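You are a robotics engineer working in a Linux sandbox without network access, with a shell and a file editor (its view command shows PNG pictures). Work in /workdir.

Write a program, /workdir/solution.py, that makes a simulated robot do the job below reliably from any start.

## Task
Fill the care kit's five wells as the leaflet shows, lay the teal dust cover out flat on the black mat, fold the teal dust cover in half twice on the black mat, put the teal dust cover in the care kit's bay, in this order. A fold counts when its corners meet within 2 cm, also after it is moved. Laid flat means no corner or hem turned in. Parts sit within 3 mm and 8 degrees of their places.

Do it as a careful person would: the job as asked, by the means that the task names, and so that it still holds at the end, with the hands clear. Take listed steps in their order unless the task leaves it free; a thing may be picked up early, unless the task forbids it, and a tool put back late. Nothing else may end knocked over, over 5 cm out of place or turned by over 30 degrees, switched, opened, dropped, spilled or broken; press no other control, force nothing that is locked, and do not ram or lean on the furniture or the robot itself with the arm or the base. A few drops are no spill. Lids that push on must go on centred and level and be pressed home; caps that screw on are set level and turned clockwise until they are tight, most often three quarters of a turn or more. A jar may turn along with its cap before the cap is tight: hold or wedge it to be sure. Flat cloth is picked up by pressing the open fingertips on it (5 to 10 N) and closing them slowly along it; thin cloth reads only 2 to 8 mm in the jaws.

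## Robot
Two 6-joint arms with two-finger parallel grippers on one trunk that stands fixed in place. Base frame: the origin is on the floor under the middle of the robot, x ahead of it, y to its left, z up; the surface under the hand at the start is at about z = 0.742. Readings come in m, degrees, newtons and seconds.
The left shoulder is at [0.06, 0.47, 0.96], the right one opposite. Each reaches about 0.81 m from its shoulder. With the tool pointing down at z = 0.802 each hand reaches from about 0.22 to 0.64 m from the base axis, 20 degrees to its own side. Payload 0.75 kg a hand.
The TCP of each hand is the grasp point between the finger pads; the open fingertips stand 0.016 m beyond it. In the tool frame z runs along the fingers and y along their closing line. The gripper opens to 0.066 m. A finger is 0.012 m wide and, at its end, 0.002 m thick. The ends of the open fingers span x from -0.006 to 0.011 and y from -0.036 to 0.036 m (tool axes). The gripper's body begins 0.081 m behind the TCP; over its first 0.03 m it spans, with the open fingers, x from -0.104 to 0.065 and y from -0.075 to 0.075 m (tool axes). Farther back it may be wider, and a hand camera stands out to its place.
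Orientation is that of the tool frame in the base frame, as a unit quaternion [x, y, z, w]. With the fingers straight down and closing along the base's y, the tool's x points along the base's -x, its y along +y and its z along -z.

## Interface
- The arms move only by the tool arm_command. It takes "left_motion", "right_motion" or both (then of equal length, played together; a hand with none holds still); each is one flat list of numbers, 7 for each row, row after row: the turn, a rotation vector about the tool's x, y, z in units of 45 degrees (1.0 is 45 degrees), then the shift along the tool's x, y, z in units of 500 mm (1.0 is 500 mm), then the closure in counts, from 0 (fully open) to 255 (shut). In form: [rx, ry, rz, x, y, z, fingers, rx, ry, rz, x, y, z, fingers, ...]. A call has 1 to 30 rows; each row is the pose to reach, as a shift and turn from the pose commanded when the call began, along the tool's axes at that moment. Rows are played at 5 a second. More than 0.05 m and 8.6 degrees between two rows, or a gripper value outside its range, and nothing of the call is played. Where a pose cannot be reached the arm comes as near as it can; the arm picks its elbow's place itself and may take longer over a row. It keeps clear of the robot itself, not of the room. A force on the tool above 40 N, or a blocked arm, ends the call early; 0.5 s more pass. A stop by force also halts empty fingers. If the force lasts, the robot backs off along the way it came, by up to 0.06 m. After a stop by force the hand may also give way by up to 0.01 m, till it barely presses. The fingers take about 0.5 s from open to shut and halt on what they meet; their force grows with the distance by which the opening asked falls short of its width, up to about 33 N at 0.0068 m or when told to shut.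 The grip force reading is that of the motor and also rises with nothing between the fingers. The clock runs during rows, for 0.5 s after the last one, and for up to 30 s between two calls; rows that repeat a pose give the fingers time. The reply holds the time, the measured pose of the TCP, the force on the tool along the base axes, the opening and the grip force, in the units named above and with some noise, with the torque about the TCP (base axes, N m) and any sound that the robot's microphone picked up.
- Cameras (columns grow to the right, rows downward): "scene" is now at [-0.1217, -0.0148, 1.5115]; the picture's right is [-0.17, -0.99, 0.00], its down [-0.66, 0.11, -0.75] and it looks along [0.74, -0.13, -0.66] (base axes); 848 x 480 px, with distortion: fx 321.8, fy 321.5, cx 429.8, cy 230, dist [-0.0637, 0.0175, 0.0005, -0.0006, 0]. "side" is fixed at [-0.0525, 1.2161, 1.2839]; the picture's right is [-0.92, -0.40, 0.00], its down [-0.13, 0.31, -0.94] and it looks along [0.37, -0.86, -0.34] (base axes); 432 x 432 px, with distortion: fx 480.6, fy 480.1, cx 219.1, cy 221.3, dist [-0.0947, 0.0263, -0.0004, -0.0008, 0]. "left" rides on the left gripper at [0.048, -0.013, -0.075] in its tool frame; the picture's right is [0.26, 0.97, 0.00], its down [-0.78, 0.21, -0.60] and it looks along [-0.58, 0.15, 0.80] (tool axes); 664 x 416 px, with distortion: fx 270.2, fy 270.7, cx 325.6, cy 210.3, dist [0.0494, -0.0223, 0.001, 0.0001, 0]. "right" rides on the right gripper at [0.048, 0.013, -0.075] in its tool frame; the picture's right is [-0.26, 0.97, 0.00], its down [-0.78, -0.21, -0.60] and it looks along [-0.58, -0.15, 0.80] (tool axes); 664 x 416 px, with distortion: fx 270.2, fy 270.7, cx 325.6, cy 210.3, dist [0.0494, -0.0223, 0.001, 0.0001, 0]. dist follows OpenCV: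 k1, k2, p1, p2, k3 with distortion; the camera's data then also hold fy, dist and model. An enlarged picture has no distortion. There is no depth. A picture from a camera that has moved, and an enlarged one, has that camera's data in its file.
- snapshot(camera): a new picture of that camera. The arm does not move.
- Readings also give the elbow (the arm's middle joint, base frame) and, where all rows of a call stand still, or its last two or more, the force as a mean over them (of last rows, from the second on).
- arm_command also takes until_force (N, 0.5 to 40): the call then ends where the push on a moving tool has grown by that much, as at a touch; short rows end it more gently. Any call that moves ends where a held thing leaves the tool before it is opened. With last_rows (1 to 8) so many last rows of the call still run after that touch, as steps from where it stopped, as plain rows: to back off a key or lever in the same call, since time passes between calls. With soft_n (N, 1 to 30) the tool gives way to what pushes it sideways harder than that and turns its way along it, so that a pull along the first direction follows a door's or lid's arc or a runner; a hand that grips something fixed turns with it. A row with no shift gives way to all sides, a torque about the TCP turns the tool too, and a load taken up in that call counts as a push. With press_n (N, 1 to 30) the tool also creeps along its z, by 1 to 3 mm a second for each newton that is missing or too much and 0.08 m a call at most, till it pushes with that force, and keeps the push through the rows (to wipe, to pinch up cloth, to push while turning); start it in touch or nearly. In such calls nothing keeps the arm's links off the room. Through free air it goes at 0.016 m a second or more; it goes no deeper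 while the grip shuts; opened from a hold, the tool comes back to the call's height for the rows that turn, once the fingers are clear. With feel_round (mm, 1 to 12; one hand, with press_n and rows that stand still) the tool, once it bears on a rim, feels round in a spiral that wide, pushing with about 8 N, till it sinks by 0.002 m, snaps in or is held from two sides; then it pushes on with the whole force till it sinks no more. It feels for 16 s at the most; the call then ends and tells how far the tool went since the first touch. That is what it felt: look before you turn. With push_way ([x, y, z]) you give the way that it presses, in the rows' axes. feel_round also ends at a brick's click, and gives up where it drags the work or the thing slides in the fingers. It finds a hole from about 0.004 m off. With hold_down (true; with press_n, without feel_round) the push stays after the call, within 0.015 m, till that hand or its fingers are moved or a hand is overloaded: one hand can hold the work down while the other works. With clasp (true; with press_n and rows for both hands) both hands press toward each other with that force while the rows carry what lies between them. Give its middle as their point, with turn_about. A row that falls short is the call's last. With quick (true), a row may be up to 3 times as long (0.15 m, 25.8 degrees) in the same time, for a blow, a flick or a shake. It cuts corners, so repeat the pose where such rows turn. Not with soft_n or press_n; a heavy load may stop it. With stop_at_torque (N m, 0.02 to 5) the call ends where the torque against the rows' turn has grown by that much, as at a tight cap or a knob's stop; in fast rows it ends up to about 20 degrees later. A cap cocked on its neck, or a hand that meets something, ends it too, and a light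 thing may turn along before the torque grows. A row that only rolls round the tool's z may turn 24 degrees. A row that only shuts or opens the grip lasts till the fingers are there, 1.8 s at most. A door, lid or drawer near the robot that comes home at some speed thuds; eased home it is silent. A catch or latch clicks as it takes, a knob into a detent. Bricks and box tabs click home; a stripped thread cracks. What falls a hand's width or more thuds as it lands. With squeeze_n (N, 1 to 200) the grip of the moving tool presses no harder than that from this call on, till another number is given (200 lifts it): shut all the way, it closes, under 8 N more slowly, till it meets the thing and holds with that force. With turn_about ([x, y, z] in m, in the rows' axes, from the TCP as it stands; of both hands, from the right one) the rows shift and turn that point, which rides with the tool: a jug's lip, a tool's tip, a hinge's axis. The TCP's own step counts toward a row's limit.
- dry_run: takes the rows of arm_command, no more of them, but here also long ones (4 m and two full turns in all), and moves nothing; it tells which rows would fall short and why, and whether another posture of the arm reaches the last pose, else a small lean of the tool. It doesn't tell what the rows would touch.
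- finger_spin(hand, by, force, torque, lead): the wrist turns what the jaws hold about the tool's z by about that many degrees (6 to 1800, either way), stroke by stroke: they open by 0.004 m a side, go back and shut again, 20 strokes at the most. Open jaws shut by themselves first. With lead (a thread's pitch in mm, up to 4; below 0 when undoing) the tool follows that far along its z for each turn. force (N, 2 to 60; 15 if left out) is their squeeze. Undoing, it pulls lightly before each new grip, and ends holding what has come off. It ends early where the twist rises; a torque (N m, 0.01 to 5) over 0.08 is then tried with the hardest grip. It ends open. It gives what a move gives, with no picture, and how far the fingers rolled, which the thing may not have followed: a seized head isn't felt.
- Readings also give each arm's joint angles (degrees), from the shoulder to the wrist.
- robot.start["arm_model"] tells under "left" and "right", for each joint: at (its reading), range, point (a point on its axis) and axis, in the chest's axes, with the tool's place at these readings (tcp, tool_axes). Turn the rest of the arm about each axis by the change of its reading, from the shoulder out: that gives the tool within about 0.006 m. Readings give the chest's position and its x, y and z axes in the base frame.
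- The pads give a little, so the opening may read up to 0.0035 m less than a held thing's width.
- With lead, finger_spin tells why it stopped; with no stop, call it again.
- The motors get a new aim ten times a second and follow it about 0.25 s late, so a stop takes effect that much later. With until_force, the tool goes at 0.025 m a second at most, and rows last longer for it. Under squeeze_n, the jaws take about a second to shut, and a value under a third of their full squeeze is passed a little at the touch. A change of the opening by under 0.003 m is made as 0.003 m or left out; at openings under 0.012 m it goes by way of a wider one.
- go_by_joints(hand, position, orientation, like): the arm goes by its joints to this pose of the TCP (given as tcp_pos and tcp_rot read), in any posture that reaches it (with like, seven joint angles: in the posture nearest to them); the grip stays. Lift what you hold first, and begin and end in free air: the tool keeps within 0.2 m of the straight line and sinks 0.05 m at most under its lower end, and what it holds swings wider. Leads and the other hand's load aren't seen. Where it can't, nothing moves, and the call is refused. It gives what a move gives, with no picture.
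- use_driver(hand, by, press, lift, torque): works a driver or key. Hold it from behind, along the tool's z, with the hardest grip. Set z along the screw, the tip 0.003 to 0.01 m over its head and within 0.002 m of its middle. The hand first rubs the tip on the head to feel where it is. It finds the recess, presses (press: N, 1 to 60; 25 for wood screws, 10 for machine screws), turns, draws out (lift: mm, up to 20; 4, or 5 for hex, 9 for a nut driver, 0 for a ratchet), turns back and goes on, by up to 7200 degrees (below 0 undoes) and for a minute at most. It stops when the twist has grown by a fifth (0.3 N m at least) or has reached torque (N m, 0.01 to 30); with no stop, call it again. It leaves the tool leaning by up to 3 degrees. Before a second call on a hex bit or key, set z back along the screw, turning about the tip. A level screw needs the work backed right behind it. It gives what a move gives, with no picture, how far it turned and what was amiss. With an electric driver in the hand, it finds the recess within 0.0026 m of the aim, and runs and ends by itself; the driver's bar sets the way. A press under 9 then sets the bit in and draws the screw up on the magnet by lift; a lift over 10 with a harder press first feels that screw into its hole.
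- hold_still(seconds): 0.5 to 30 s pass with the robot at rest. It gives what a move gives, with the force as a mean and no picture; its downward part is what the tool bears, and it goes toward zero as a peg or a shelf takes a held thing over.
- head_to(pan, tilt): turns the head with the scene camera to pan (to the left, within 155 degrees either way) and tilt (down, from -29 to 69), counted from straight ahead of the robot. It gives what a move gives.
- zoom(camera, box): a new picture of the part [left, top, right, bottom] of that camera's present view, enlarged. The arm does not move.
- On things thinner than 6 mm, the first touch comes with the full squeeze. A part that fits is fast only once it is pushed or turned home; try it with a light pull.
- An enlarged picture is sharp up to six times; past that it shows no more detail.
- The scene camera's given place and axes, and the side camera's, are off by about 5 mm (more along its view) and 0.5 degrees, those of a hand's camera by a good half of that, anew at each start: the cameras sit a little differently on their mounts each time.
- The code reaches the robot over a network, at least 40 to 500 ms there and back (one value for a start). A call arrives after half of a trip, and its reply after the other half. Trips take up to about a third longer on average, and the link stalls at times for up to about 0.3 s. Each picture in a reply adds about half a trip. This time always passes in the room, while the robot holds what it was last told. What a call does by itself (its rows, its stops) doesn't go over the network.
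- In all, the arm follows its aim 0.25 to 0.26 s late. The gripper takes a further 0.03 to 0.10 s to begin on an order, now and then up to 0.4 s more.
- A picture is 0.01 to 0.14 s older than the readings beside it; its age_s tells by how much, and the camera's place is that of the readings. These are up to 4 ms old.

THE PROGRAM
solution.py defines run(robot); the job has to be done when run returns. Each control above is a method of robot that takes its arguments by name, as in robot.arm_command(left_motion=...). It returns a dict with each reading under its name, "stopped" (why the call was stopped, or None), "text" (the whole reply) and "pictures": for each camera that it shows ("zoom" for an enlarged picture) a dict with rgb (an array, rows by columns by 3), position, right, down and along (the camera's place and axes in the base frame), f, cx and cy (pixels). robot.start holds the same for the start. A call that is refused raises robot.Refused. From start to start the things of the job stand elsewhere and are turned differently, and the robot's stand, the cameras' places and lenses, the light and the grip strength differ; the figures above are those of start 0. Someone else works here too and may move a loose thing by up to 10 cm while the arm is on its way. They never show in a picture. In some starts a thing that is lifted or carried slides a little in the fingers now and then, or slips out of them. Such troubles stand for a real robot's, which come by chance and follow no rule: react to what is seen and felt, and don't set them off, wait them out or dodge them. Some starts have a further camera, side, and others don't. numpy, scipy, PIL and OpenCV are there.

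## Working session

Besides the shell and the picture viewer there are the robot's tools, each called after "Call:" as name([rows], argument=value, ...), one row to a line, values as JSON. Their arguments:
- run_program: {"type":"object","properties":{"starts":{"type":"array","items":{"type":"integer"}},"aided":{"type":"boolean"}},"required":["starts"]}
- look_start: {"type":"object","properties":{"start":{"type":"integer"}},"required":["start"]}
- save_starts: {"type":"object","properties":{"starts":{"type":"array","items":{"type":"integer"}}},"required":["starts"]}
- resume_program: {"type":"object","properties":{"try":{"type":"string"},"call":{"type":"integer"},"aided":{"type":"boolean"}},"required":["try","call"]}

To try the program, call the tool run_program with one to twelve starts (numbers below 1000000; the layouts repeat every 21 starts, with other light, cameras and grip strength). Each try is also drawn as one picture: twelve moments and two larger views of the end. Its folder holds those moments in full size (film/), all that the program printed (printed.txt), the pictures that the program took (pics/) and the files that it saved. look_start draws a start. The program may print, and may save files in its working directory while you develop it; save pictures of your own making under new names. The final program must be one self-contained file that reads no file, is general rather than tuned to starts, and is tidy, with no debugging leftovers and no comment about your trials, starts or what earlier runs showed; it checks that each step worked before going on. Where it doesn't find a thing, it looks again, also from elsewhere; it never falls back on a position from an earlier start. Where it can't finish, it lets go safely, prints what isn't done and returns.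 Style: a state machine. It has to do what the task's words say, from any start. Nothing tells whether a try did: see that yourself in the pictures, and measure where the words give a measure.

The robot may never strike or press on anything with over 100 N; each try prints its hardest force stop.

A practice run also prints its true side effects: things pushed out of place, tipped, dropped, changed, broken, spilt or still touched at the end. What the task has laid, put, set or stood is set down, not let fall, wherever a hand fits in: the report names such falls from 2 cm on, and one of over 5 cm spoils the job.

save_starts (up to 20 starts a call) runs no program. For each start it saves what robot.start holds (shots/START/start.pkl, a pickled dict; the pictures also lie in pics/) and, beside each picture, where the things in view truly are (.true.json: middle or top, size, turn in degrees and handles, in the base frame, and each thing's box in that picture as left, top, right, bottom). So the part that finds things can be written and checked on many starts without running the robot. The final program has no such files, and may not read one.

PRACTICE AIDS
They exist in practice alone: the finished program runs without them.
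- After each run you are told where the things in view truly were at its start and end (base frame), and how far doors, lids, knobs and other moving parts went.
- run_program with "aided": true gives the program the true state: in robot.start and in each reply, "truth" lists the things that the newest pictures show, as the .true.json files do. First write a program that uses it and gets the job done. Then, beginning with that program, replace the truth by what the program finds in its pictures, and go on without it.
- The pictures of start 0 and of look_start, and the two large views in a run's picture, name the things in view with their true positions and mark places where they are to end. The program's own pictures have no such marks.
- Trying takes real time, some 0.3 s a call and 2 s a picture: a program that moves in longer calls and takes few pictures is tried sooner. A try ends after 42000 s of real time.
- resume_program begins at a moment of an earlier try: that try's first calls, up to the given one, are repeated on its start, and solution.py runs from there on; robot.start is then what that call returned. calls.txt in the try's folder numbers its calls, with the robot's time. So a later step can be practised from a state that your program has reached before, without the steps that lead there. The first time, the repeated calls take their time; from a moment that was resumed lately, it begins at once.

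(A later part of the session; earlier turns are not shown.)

```bash
cd /workdir; cat runs/091_start4/out.txt | tail -60
```

```text
resumed from (np.float64(0.0), '/workdir/runs/090_start4/ckpt_63.pkl')
G flat      n65 t175 top 0.757 rel [[148, 220, 11], [-165, 215, 1], [-147, -222, 3], [162, -213, 1]] max 539 plan 539 sides [313 437 309 433] w [18.4, 17.8]
idx NL,FL,FR,NR [1, 0, 3, 2]
   lifted left w 1.6 z 32 {0: [0, 0, 56]}
   lifted right w 2.2 z 33 {3: [5, 7, 26]}
   landed left w 1.6 z 7 {0: [11, 1, 29], 1: [28, -4, 1]}
   landed right w 1.9 z 6 {2: [33, -2, 3], 3: [-7, -8, 3]}
```

```bash
cd /workdir/dev; cat expq.py; cat exp44.py; wc -l p*.py devkit.py
```

```text
def jaw_pose(pin,d,w,hp,hb,steep,azimuth,still,tilt=0):
    """pin finger's end at pin (height hp), the blade w away along d at height hb"""
    b=float(np.clip(math.asin(np.clip((hp-hb)/max(w,.004),-1,1)),-math.radians(steep),math.radians(steep)))
    z=hb+.002*abs(math.sin(b))+w*math.sin(b)/2+.005*abs(math.sin(math.radians(tilt)))
    return tip_pose(at(pin+d*w*math.cos(b)/2,MAT_Z+z),attitude(azimuth,tilt,still*math.degrees(b)))

def lin(a,b,n): return [tuple(v) for v in np.linspace(a,b,n+1)[1:]]
def rel(job,pin,d,r=90):
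    C=mine(job); R=np.c_[(C[:,:2]-pin)@np.array([d,normal_of(d)]).T,C[:,2]-MAT_Z]*1e3
    return {i:v.round().astype(int).tolist() for i,v in enumerate(R) if length(v)<r}
class Sc:
    def __init__(s,job,name,tip,d,bite,layers,then=None):
        s.w=bite+.011; s.pin=tip[:2]-d*bite; s.d=d; s.bite=bite; s.hp=.002*layers; arm=job.rig[name]
        s.arm=arm
        for s.plan in pinch_options(arm,s.pin+d*s.w/2,heading(d),s.w,(2,0),-1,job.blocks):
            if then is None: return
            s.path=then(s)
            try: job.rig.trace({name:s.path},.1,36,{name:arm.posture(*s.pose(0,.03,.03))}); return
            except Trouble: pass
        raise Trouble('no plan')
    def pose(s,w,hp,hb): return jaw_pose(s.pin,s.d,w,hp,hb,12,s.plan.azimuth,s.plan.still,s.plan.tilt)
def play(rig,S,steps):
    rows={}
    for name,s in S.items():
        arm=rig[name]; q=[arm.q]; st=steps(s)
        for w,hp,hb,f in st:
            r=arm.solve(*s.pose(w,hp,hb),q[-1]); q.append(q[-1] if r is None else r)
        rows[name]=rig.aims(name,q)
        for row,qq,(w,hp,hb,f) in zip(rows[name],q[1:],st):
            pos,_,points,ways=arm.chain(qq); row[:6]-=f*Arm.jacobian(pos,points,ways)[2]/STIFFNESS; row[6]=counts(w)
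    k=0
    while k<len(st) and not rig.send({n:r[k:] for n,r in rows.items()}):
        k=max(k+3,int(np.argmin([abs(v[0]-arm.opening) for v in st])))
def show(job,S,tag,pic=True):
    for n,s in S.items():
        if pic: keep(job,job.rig.look(n),tag)
        print('  ',tag,n,'w',round(job.rig[n].opening*1e3,1),'z %.0f'%((job.rig[n].tip[2]-MAT_Z)*1e3),rel(job,job.rig[n].tip[:2],s.d))
def scoop(job,S,times=1):
    rig=job.rig
    travel(rig,{n:s.pose(s.w,.035,.031) for n,s in S.items()},job.blocks,{n:s.w for n,s in S.items()})
    play(rig,S,lambda s:lin((s.w,.035,.031,0),(s.w,s.hp,0,0),5)+[(s.w,s.hp,0,PRESS)])
    for k in range(times):
        if k: play(rig,S,lambda s:lin((.004,s.hp,.004,3),(s.w,s.hp,s.hp+.003,4),4)+lin((s.w,s.hp,s.hp,4),(s.w,s.hp,0,PRESS),2))
        play(rig,S,lambda s:lin((s.w,s.hp,0,PRESS),(0,s.hp,0,.7*PRESS),14)); rig.jaws(S,0.0)
    for _ in range(3):
        if rig.move({n:[s.pose(0,.03,.03)] for n,s in S.items()},.05): break
    show(job,S,'lifted')
def turned(arm,tip,azimuth,lean):
    """lean: plan vector (degrees) toward which the wrist goes"""
    return leaned(arm,np.asarray(tip),rot(np.radians(at(normal_of(np.asarray(lean,float)),0.)))@attitude(azimuth),.58)
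def arc(goal,yaw,lean,H,land=.007):
    def then(s):
        s.after=way(heading(-s.d)+yaw); g=goal-s.after*s.bite
        return [turned(s.arm,at(s.pin+u*(g-s.pin),MAT_Z+land+H*h),s.plan.azimuth+yaw*min(1,1.15*u),np.array(lean)*min(1,1.1*u)**2)
                for u,h in((.06,.38),(.2,.8),(.5,1),(.72,.8),(.87,.42),(.955,.16),(1,0))]
    return then
def flip(job,S):
    carry(job.rig,{n:s.path for n,s in S.items()},.09)
    for s in S.values(): s.d=s.after
    show(job,S,'landed')
def unhand(job,S,opening=.02):
    rig=job.rig; P={}
    for n,s in S.items():
        tip,axes=rig[n].tip,rig[n].pose[1]; tip=tip-axes[:,1]*np.sign(axes[:2,1]@s.d)*opening/2
        P[n]=[leaned(rig[n],tip+b,axes,.585) for b in(0*UP,at(s.d*.03,.004),at(s.d*.035,.07))]
    rig.move({n:p[:1] for n,p in P.items()},.02,opening=opening); rig.move({n:p[1:] for n,p in P.items()},.05)
def overview(job,tag):
    job.park(); c=job.mat.centre; keep(job,job.rig.enlarge(at(c+[[-.24,.26],[-.24,-.56],[.2,.26],[.2,-.56]],MAT_Z)),'over'+tag); gaps(job,tag); ckpt(job,state=tag)
def closeup(job,p,tag): keep(job,job.rig.enlarge(np.array([at(p,MAT_Z)+[dx,dy,dz] for dx in(-.04,.06) for dy in(-.07,.07) for dz in(0,.03)])),'close'+tag)
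def F1(job,bites):
    C=mine(job)[:,:2]; o=C.mean(0); idx=[int(np.argmax((C-o)@way(a))) for a in(135,45,-45,-135)]; NL,FL,FR,NR=C[idx]; job.idx=idx; print('idx NL,FL,FR,NR',idx)
    ex=unit(FL+FR-NL-NR); ey=normal_of(ex); yaws={'left':-70,'right':70}
    S={n:Sc(job,n,p,unit(ex+.7*SIDE[n]*ey),b,1,arc(g,yaws[n],(-6,36) if n=='left' else(-6,-15),.1)) for n,p,g,b in zip(HANDS,(FL,FR),(NL,NR),bites)}
    scoop(job,S); flip(job,S)
    unhand(job,S); overview(job,'F1')
    for p,n in zip((NL,NR),HANDS): print('  F1',n,rel(job,p,S[n].d)); closeup(job,p,'F1')
def F2(job,H,bite=.034):
    C=mine(job)[:,:2]; NL,FL,FR,NR=C[job.idx]; ey=unit(NL-NR); ex=-normal_of(ey); n='right' if job.mat.centre[1]<0 else 'left'
    S={n:Sc(job,n,NL,unit(ey-ex),bite,2,arc(NR,-90,(-6,-15) if n=='right' else(0,0),H,.011))}; scoop(job,S); flip(job,S)
    unhand(job,S); overview(job,'F2'); print('  F2',rel(job,NR,S[n].d,200)); closeup(job,NR,'F2')
def ST(job,bite=.036):
    rig=job.rig; C=mine(job)[:,:2]; NR=C[job.idx[3]]; n='right'; arm=rig[n]
    S={n:Sc(job,n,NR,way(-135),bite,4)}; scoop(job,S); s=S[n]; bay=job.kit.bay; az=s.plan.azimuth
    a=bay+[.09,.05]; b=bay+[-.105,-.06]
    carry(rig,{n:[turned(arm,at(p,z),az,(0,0)) for p,z in((s.pin+[.03,.04],.86),(s.pin+[.09,.09],1.0),(s.pin+[.13,.05],1.1),(a,1.1))]},.12); rig.wait(.8)
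    keep(job,rig.enlarge(np.array([at(a+[dx,dy],z) for dx in(-.1,.1) for dy in(-.15,.15) for z in(.76,1.12)])),'overhang'); show(job,S,'hanging')
    carry(rig,{n:[turned(arm,at(a+u*(b-a),z),az,np.array([0,-30.])*u) for u,z in((0,1.0),(.12,.95),(.35,.89),(.62,.83),(.86,.78),(1,.756))]},.08); show(job,S,'laid')
    unhand(job,S); overview(job,'bay'); print('  bay',rel(job,b,s.d,200)); closeup(job,b,'bay')
def run(robot):
    global JOB
    spy,job,rig=quick_setup(robot); JOB=job; PICS.clear(); rig.look('scene'); overview(job,'flat')
    [s(job) for s in STEPS]
STEPS=[lambda j:F1(j,(.032,.032)),lambda j:F2(j,.13),ST]
   168 p1_base.py
   330 p2_arm.py
   181 p3_survey.py
   139 p4_plan.py
   238 p5_items.py
   165 p6_cloth.py
   119 p7_moves.py
   231 p7_pinch.py
   699 p8_job.py
    12 pk.py
   206 devkit.py
  2488 total
```

```bash
cd /workdir; ls runs/091_start4 runs/091_start4/pics | head -50; cd dev; cat p2_arm.py
```

```text
runs/091_start4:
calls.txt
ckpt_65.pkl
film
film.png
joints.pkl
log.pkl
out.txt
pics
printed.txt
solution.py

runs/091_start4/pics:
086_zoom.json
086_zoom.png
087_scene.json
087_scene.png
088_zoom.json
088_zoom.png
095_left.json
095_left.png
096_right.json
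096_right.png
099_left.json
099_left.png
100_right.json
100_right.png

# ---------------------------------------------------------------- arms

JOINTS = [0, 1, 3, 4, 5, 6]
WRIST_BACK = 0.2  # from the TCP back to the wrist
ELBOW_STRAIGHT = math.radians(11)


class Arm:
    """Kinematics of one arm, as its motors read it and as it truly stands.

    The fit holds: six joint offsets, a turn and a shift of the arm's foot, a turn and a shift of the
    hand camera on its mount, and the flex of elbow and wrist under the arm's weight.
    """

    FIT_MEAN = np.r_[np.zeros(18), -0.001, -0.002]
    FIT_SPREAD = np.r_[[0.02, 0.01, 0.01, 0.06, 0.02, 0.02], [0.008] * 3, [0.008] * 3, [0.004] * 3, [0.002] * 3,
                       0.0005, 0.001]

    def __init__(self, name, start):
        model, chest = start["arm_model"][name], np.array(start["chest position"], float)
        frame = np.array(start["chest axes"], float).T
        self.name = name
        self.zero = np.radians(np.array(model["at"], float)[JOINTS])
        self.limits = np.radians(np.array(model["range"], float)[JOINTS])
        self.points = np.array(model["point"], float)[JOINTS] @ frame.T + chest
        self.axes = unit(np.array(model["axis"], float)[JOINTS]) @ frame.T
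        self.tcp = frame @ model["tcp"] + chest
        self.tool = Rotation.from_matrix(frame @ np.array(model["tool_axes"], float).T).as_matrix()
        self.shoulder = self.points[1]
        self.fit = self.FIT_MEAN.copy()
        self.grip = 0.0
        self.read(start)
        self.aim, self.adrift = self.q.copy(), True

    def read(self, reply):
        rough = np.radians(np.array(reply[self.name + "_joint angles"], float)[JOINTS])
        self.read_pos = np.array(reply[self.name + "_tcp_pos"], float)
        pos, axes, points, ways = self.chain(rough)
        shift = self.jacobian(pos, points, ways)[:3]
        self.q = rough + shift.T @ np.linalg.solve(shift @ shift.T + 1e-3 * np.eye(3), self.read_pos - pos)
        self.read_axes = self.chain(self.q)[1]
        self.opening = reply[self.name + "_width"]
        self.force = np.array(reply[self.name + "_wrist_force"], float)

    def chain(self, q):
        """Tool pose, joint places and joint axes for the joint angles q."""
        turn, shift = np.eye(3), np.zeros(3)
        points, ways = np.empty((6, 3)), np.empty((6, 3))
        for j in range(6):
            points[j], ways[j] = turn @ self.points[j] + shift, turn @ self.axes[j]
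            turn = turn @ rot(self.axes[j] * (q[j] - self.zero[j]))
            shift = points[j] - turn @ self.points[j]
        return turn @ self.tcp + shift, turn @ self.tool, points, ways

    @staticmethod
    def jacobian(pos, points, ways):
        return np.vstack([cross(ways, pos - points).T, ways.T])

    @staticmethod
    def load(pos, points, ways):
        """Rough torque of the arm's own weight on each joint."""
        middles = np.array([points[1] + points[2], points[2] + points[4], points[4] + pos]) / 2
        carried = np.array([[1, 1, 1], [1, 1, 1], [0, 1, 1], [0, 0, 1], [0, 0, 1], [0, 0, 1]]) * [7.8, 7.8, 8.8]
        lever = carried @ middles - carried.sum(1)[:, None] * points
        return lever[:, 0] * ways[:, 1] - lever[:, 1] * ways[:, 0]

    def true_chain(self, q, fit=None):
        fit = self.fit if fit is None else fit
        pos, _, points, ways = self.chain(q)
        flex = self.load(pos, points, ways) * [0, 0, fit[18], 0, fit[19], 0]
        pos, axes, points, ways = self.chain(q + fit[:6] + flex)
        turn = rot(fit[6:9])
        shift = self.shoulder + fit[9:12] - turn @ self.shoulder
        return turn @ pos + shift, turn @ axes, points @ turn.T + shift, ways @ turn.T

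    @property
    def pose(self):
        return self.true_chain(self.q)[:2]

    @property
    def tip(self):
        pos, axes = self.pose
        return pos + axes @ TIP

    def camera_pose(self, q, mount, fit=None):
        """True pose of the hand camera, whose stated place in the tool frame is mount."""
        fit = self.fit if fit is None else fit
        pos, axes = self.true_chain(q, fit)[:2]
        return axes @ rot(fit[12:15]) @ mount[0], pos + axes @ (mount[1] + fit[15:18])

    def solve(self, pos, axes, q):
        """Joint readings, near q, at which the tool truly has this pose; None where it is out of reach."""
        q = np.array(q, float)
        for _ in range(25):
            now, now_axes, points, ways = self.true_chain(q)
            error = np.r_[pos - now, cv2.Rodrigues(axes @ now_axes.T)[0].ravel()]
            if abs(error).max() < 5e-5:
                free = (q > self.limits[:, 0] + 0.05).all() and (q < self.limits[:, 1] - 0.05).all()
                return q if free and q[2] > ELBOW_STRAIGHT + 0.15 else None
            jac = self.jacobian(now, points, ways)
            step = np.linalg.solve(jac.T @ jac + 1e-6 * np.eye(6), jac.T @ error)
            q += step * min(1.0, 0.4 / abs(step).max())
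        return None

    def stretch(self, pos, axes):
        """Distance from the shoulder to the wrist, with a surcharge for a low wrist; beyond 0.59 it is out of reach."""
        wrist = pos - WRIST_BACK * axes[:, 2] - self.shoulder
        return length(wrist) + 0.27 * max(-wrist[2], 0.0)

    def bearing(self, pos):
        return heading(np.asarray(pos)[:2] - self.shoulder[:2])

    def guess(self, pos, axes):
        """Joint angles near the pose, with the elbow up and the forearm not rolled."""
        side, wrist = SIDE[self.name], pos - WRIST_BACK * axes[:, 2] - self.shoulder
        bearing = heading(wrist)
        half = math.acos(min(length(wrist) / 0.606, 0.99))
        rise = math.atan2(wrist[2], length(wrist[:2]))
        lift, bend = math.pi / 2 - rise - half - ELBOW_STRAIGHT, 2 * half + ELBOW_STRAIGHT
        tilt = math.atan2(axes[:2, 2] @ way(bearing), -axes[2, 2])
        roll = wrap(heading(axes[:2, 1]) - 90 - bearing)
        return np.array([-side * math.radians(bearing), lift, bend, 0.0, math.pi - lift - bend - tilt,
                         side * math.radians(roll)])

    def posture(self, pos, axes):
        """Joint readings for the pose, or None."""
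        if not 0.2 < self.stretch(pos, axes) < 0.6:
            return None
        return self.solve(pos, axes, self.guess(pos, axes))

    def play(self, q):
        """How far each joint sags beyond its aim, and how far friction lets it trail."""
        pos, _, points, ways = self.chain(q)
        load = self.load(pos, points, ways)
        sag = np.array([0, 0.18 * load[1], 0.1 * load[2], 0, 0, 0])
        trail = np.array([0.16, 0.35 + 0.1 * abs(load[1]), 0.45, 0.22, 0.25, 0.25])
        return np.radians(sag), np.radians(trail)


def tip_pose(tip, axes):
    """The tool pose that puts the fingers' ends at tip."""
    return np.asarray(tip, float) - axes @ TIP, axes


def blend(start, goal, share):
    """The pose part of the way between two poses."""
    return start[0] + (goal[0] - start[0]) * share, start[1] @ rot(rotvec(start[1].T @ goal[1]) * share)


def counts(opening):
    return float(np.clip(255 * (1 - opening / FULL_OPENING), 0, 255))


class Rig:
    """The robot's controls, in true coordinates and with the joints' sag and friction made up for."""

    def __init__(self, robot):
        self.robot = robot
        self.arms = {name: Arm(name, robot.start) for name in HANDS}
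        self.stopped = None
        self.head_turn, self.head_shift = np.eye(3), np.zeros(3)
        self.head = None

    def __getitem__(self, name):
        return self.arms[name]

    def note(self, reply):
        for arm in self.arms.values():
            arm.read(reply)
        self.stopped = reply["stopped"] or ("out of reach" if "out of reach" in reply.get("text", "") else None)
        return reply

    def wait(self, seconds):
        self.note(self.robot.hold_still(seconds=seconds))

    def jump(self, name, q):
        """Goes to a posture by the joints, in free air; after it the arm's aim is known exactly."""
        arm = self[name]
        aim = q - arm.play(q)[0]
        pos, axes = arm.chain(aim)[:2]
        like = np.insert(np.degrees(aim), 2, 0.0)
        self.note(self.robot.go_by_joints(hand=name, position=pos.tolist(), like=like.tolist(),
                                          orientation=Rotation.from_matrix(axes).as_quat().tolist()))
        arm.aim, arm.adrift = aim, False

    def arrive(self, postures):
        """Checks, in free air, that the hands have come to the ends of these tracks, and sets them right if not."""
        for name, track in postures.items():
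            arm, limit = self[name], self[name].play(track[-1])[1] + 0.028
            if (abs(arm.q - track[-1]) > limit).any():
                hook("astray", self, name, track[-1])
                self.jump(name, track[-1])
                if (abs(arm.q - track[-1]) > 1.5 * limit).any():
                    raise Trouble(f"the {name} hand is held up on its way")

    def motion(self, name, rows):
        """Rows of joint aims and a grip, in the form that the robot takes."""
        origin, frame = self[name].chain(self[name].aim)[:2]
        poses = [self[name].chain(row)[:2] for row in rows]
        return np.ravel([np.r_[np.degrees(rotvec(frame.T @ axes)) / 45, (pos - origin) @ frame / 0.5, row[6]]
                         for (pos, axes), row in zip(poses, rows)]).tolist()

    def allows(self, name, postures):
        """True unless the robot would hold the arm back on this track, for the sake of its own body."""
        rows = self.aims(name, postures)
        rows = rows[::-math.ceil(len(rows) / 30)][::-1]
        return "fall short" not in self.robot.dry_run(**{name + "_motion": self.motion(name, rows)})["text"]

    def send(self, tracks, **options):
        """Plays rows of joint aims and a grip, one list for each hand. False if the robot stopped early."""
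        rows = {name: [np.r_[self[name].aim, self[name].grip]] for name in tracks}
        for k in range(len(next(iter(tracks.values())))):
            parts = 1
            for name, track in tracks.items():
                before, after = self[name].chain(rows[name][-1]), self[name].chain(track[k])
                turn = math.degrees(length(rotvec(before[1].T @ after[1])))
                parts = max(parts, math.ceil(length(after[0] - before[0]) / 0.048), math.ceil(turn / 8.3))
            for name, track in tracks.items():
                rows[name] += list(np.linspace(rows[name][-1], track[k], parts + 1)[1:])
        total = len(next(iter(rows.values()))) - 1
        size = math.ceil(total / math.ceil(total / 30))
        for first in range(1, total + 1, size):
            motions = {name + "_motion": self.motion(name, track[first:first + size]) for name, track in rows.items()}
            self.note(self.robot.arm_command(**motions, **options))
            for name, track in rows.items():
                arm, last = self[name], track[first:first + size][-1]
                arm.aim, arm.grip = last[:6], last[6]
                if self.stopped:
                    arm.aim, arm.adrift = arm.q - arm.play(arm.q)[0], True
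            if self.stopped:
                return False
        return True

    def trace(self, paths, speed, spin, begin=None):
        """Joint readings, row by row, that take each hand along its path of poses; the hands keep in step."""
        postures = {name: [begin[name] if begin else self[name].q] for name in paths}
        now = {name: self[name].true_chain(postures[name][0])[:2] for name in paths}
        legs = len(next(iter(paths.values())))
        spans = []
        for leg in range(legs):
            span = 1e-6
            for name, path in paths.items():
                start, goal = path[leg - 1] if leg else now[name], path[leg]
                span = max(span, length(goal[0] - start[0]) / speed,
                           math.degrees(length(rotvec(start[1].T @ goal[1]))) / spin)
            spans.append(span)
        times = np.r_[0, np.cumsum(spans)]
        for moment in np.linspace(0, times[-1], max(1, math.ceil(times[-1] / 0.2)) + 1)[1:]:
            leg = min(int(np.searchsorted(times, moment)) - 1, legs - 1)
            for name, path in paths.items():
                pose = blend(path[leg - 1] if leg else now[name], path[leg], (moment - times[leg]) / spans[leg])
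                q = self[name].solve(*pose, postures[name][-1])
                if q is None:
                    raise Trouble(f"the {name} hand cannot reach {np.round(pose[0], 3)}")
                postures[name].append(q)
        return postures

    def aims(self, name, postures, opening=None):
        """Rows that lead each joint by as much as it will trail."""
        arm, rows = self[name], []
        grips = np.linspace(arm.grip, arm.grip if opening is None else counts(opening), len(postures))[1:]
        for before, q, closure in zip(postures, postures[1:], grips):
            sag, trail = arm.play(q)
            rows.append(np.r_[q - sag + trail * np.clip((q - before) / 0.0008, -1, 1), closure])
        return rows

    def move(self, paths, speed=0.18, spin=36.0, opening=None, **options):
        """Takes hands along straight legs through the given true poses. False if the robot stopped early."""
        return self.follow(self.trace(paths, speed, spin), opening, **options)

    def follow(self, postures, opening=None, **options):
        openings = opening if isinstance(opening, dict) else dict.fromkeys(postures, opening)
        return self.send({name: self.aims(name, track, openings[name]) for name, track in postures.items()}, **options)

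    def creep(self, name, goal, rows=1):
        """Rows to a near goal that lead each joint by as much as it trails now, if it goes on the same way."""
        arm = self[name]
        q = arm.solve(*goal, arm.q)
        if q is None:
            raise Trouble(f"the {name} hand cannot reach {np.round(goal[0], 3)}")
        sag, trail = arm.play(arm.q)
        error = q - arm.q
        lead = (arm.aim + sag - arm.q) * np.sign(error)
        lead = np.where(lead > 0.5 * trail, np.minimum(lead, 2 * trail), 0.85 * trail) * np.sign(error)
        return [np.r_[np.where(abs(error) > 0.0006, step - arm.play(step)[0] + lead, arm.aim), arm.grip]
                for step in np.linspace(arm.q, q, rows + 1)[1:]]

    def settle(self, goals, within=0.0008, tries=4):
        """Works off what is left between the hands and their goals, in free air."""
        for _ in range(tries):
            tracks = {name: self.creep(name, (pos, axes)) for name, (pos, axes) in goals.items()
                      if length(self[name].pose[0] - pos) > within or length(rotvec(self[name].pose[1].T @ axes)) > 0.012}
            if not tracks or not self.send(tracks):
                return

    def jaws(self, names, opening, rows=1, **options):
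        """Changes the opening over so many rows while the arms hold their aims."""
        tracks = {name: [np.r_[self[name].aim, closure]
                         for closure in np.linspace(self[name].grip, counts(opening), rows + 1)[1:]] for name in names}
        return self.send(tracks, **options)

    def turn_head(self, pan, tilt):
        self.note(self.robot.head_to(pan=pan, tilt=tilt))
        self.wait(0.5)

    def _true_camera(self, name, picture):
        camera = Camera(picture)
        if name == "scene":
            return camera.placed(camera.axes @ self.head_turn, camera.pos + camera.axes @ self.head_shift)
        arm = self[name]
        camera.mount = arm.read_axes.T @ camera.axes, (camera.pos - arm.read_pos) @ arm.read_axes
        camera.q, camera.opening = arm.q, arm.opening
        camera.axes, camera.pos = arm.camera_pose(arm.q, camera.mount)
        return camera

    def look(self, name):
        camera = self._true_camera(name, self.robot.snapshot(camera=name)["pictures"][name])
        if name == "scene":
            self.head = camera
        return camera

    def enlarge(self, points, margin=6):
        """An enlarged picture from the head camera that holds all these points."""
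        pixels = self.head.pixel(points)
        low = np.clip(pixels.min(0) - margin, 0, self.head.size - 21)
        high = np.clip(pixels.max(0) + margin, low + 20, self.head.size - 1)
        reply = self.robot.zoom(camera="scene", box=[int(v) for v in (*low, *high)])
        return self._true_camera("scene", reply["pictures"]["zoom"])
```

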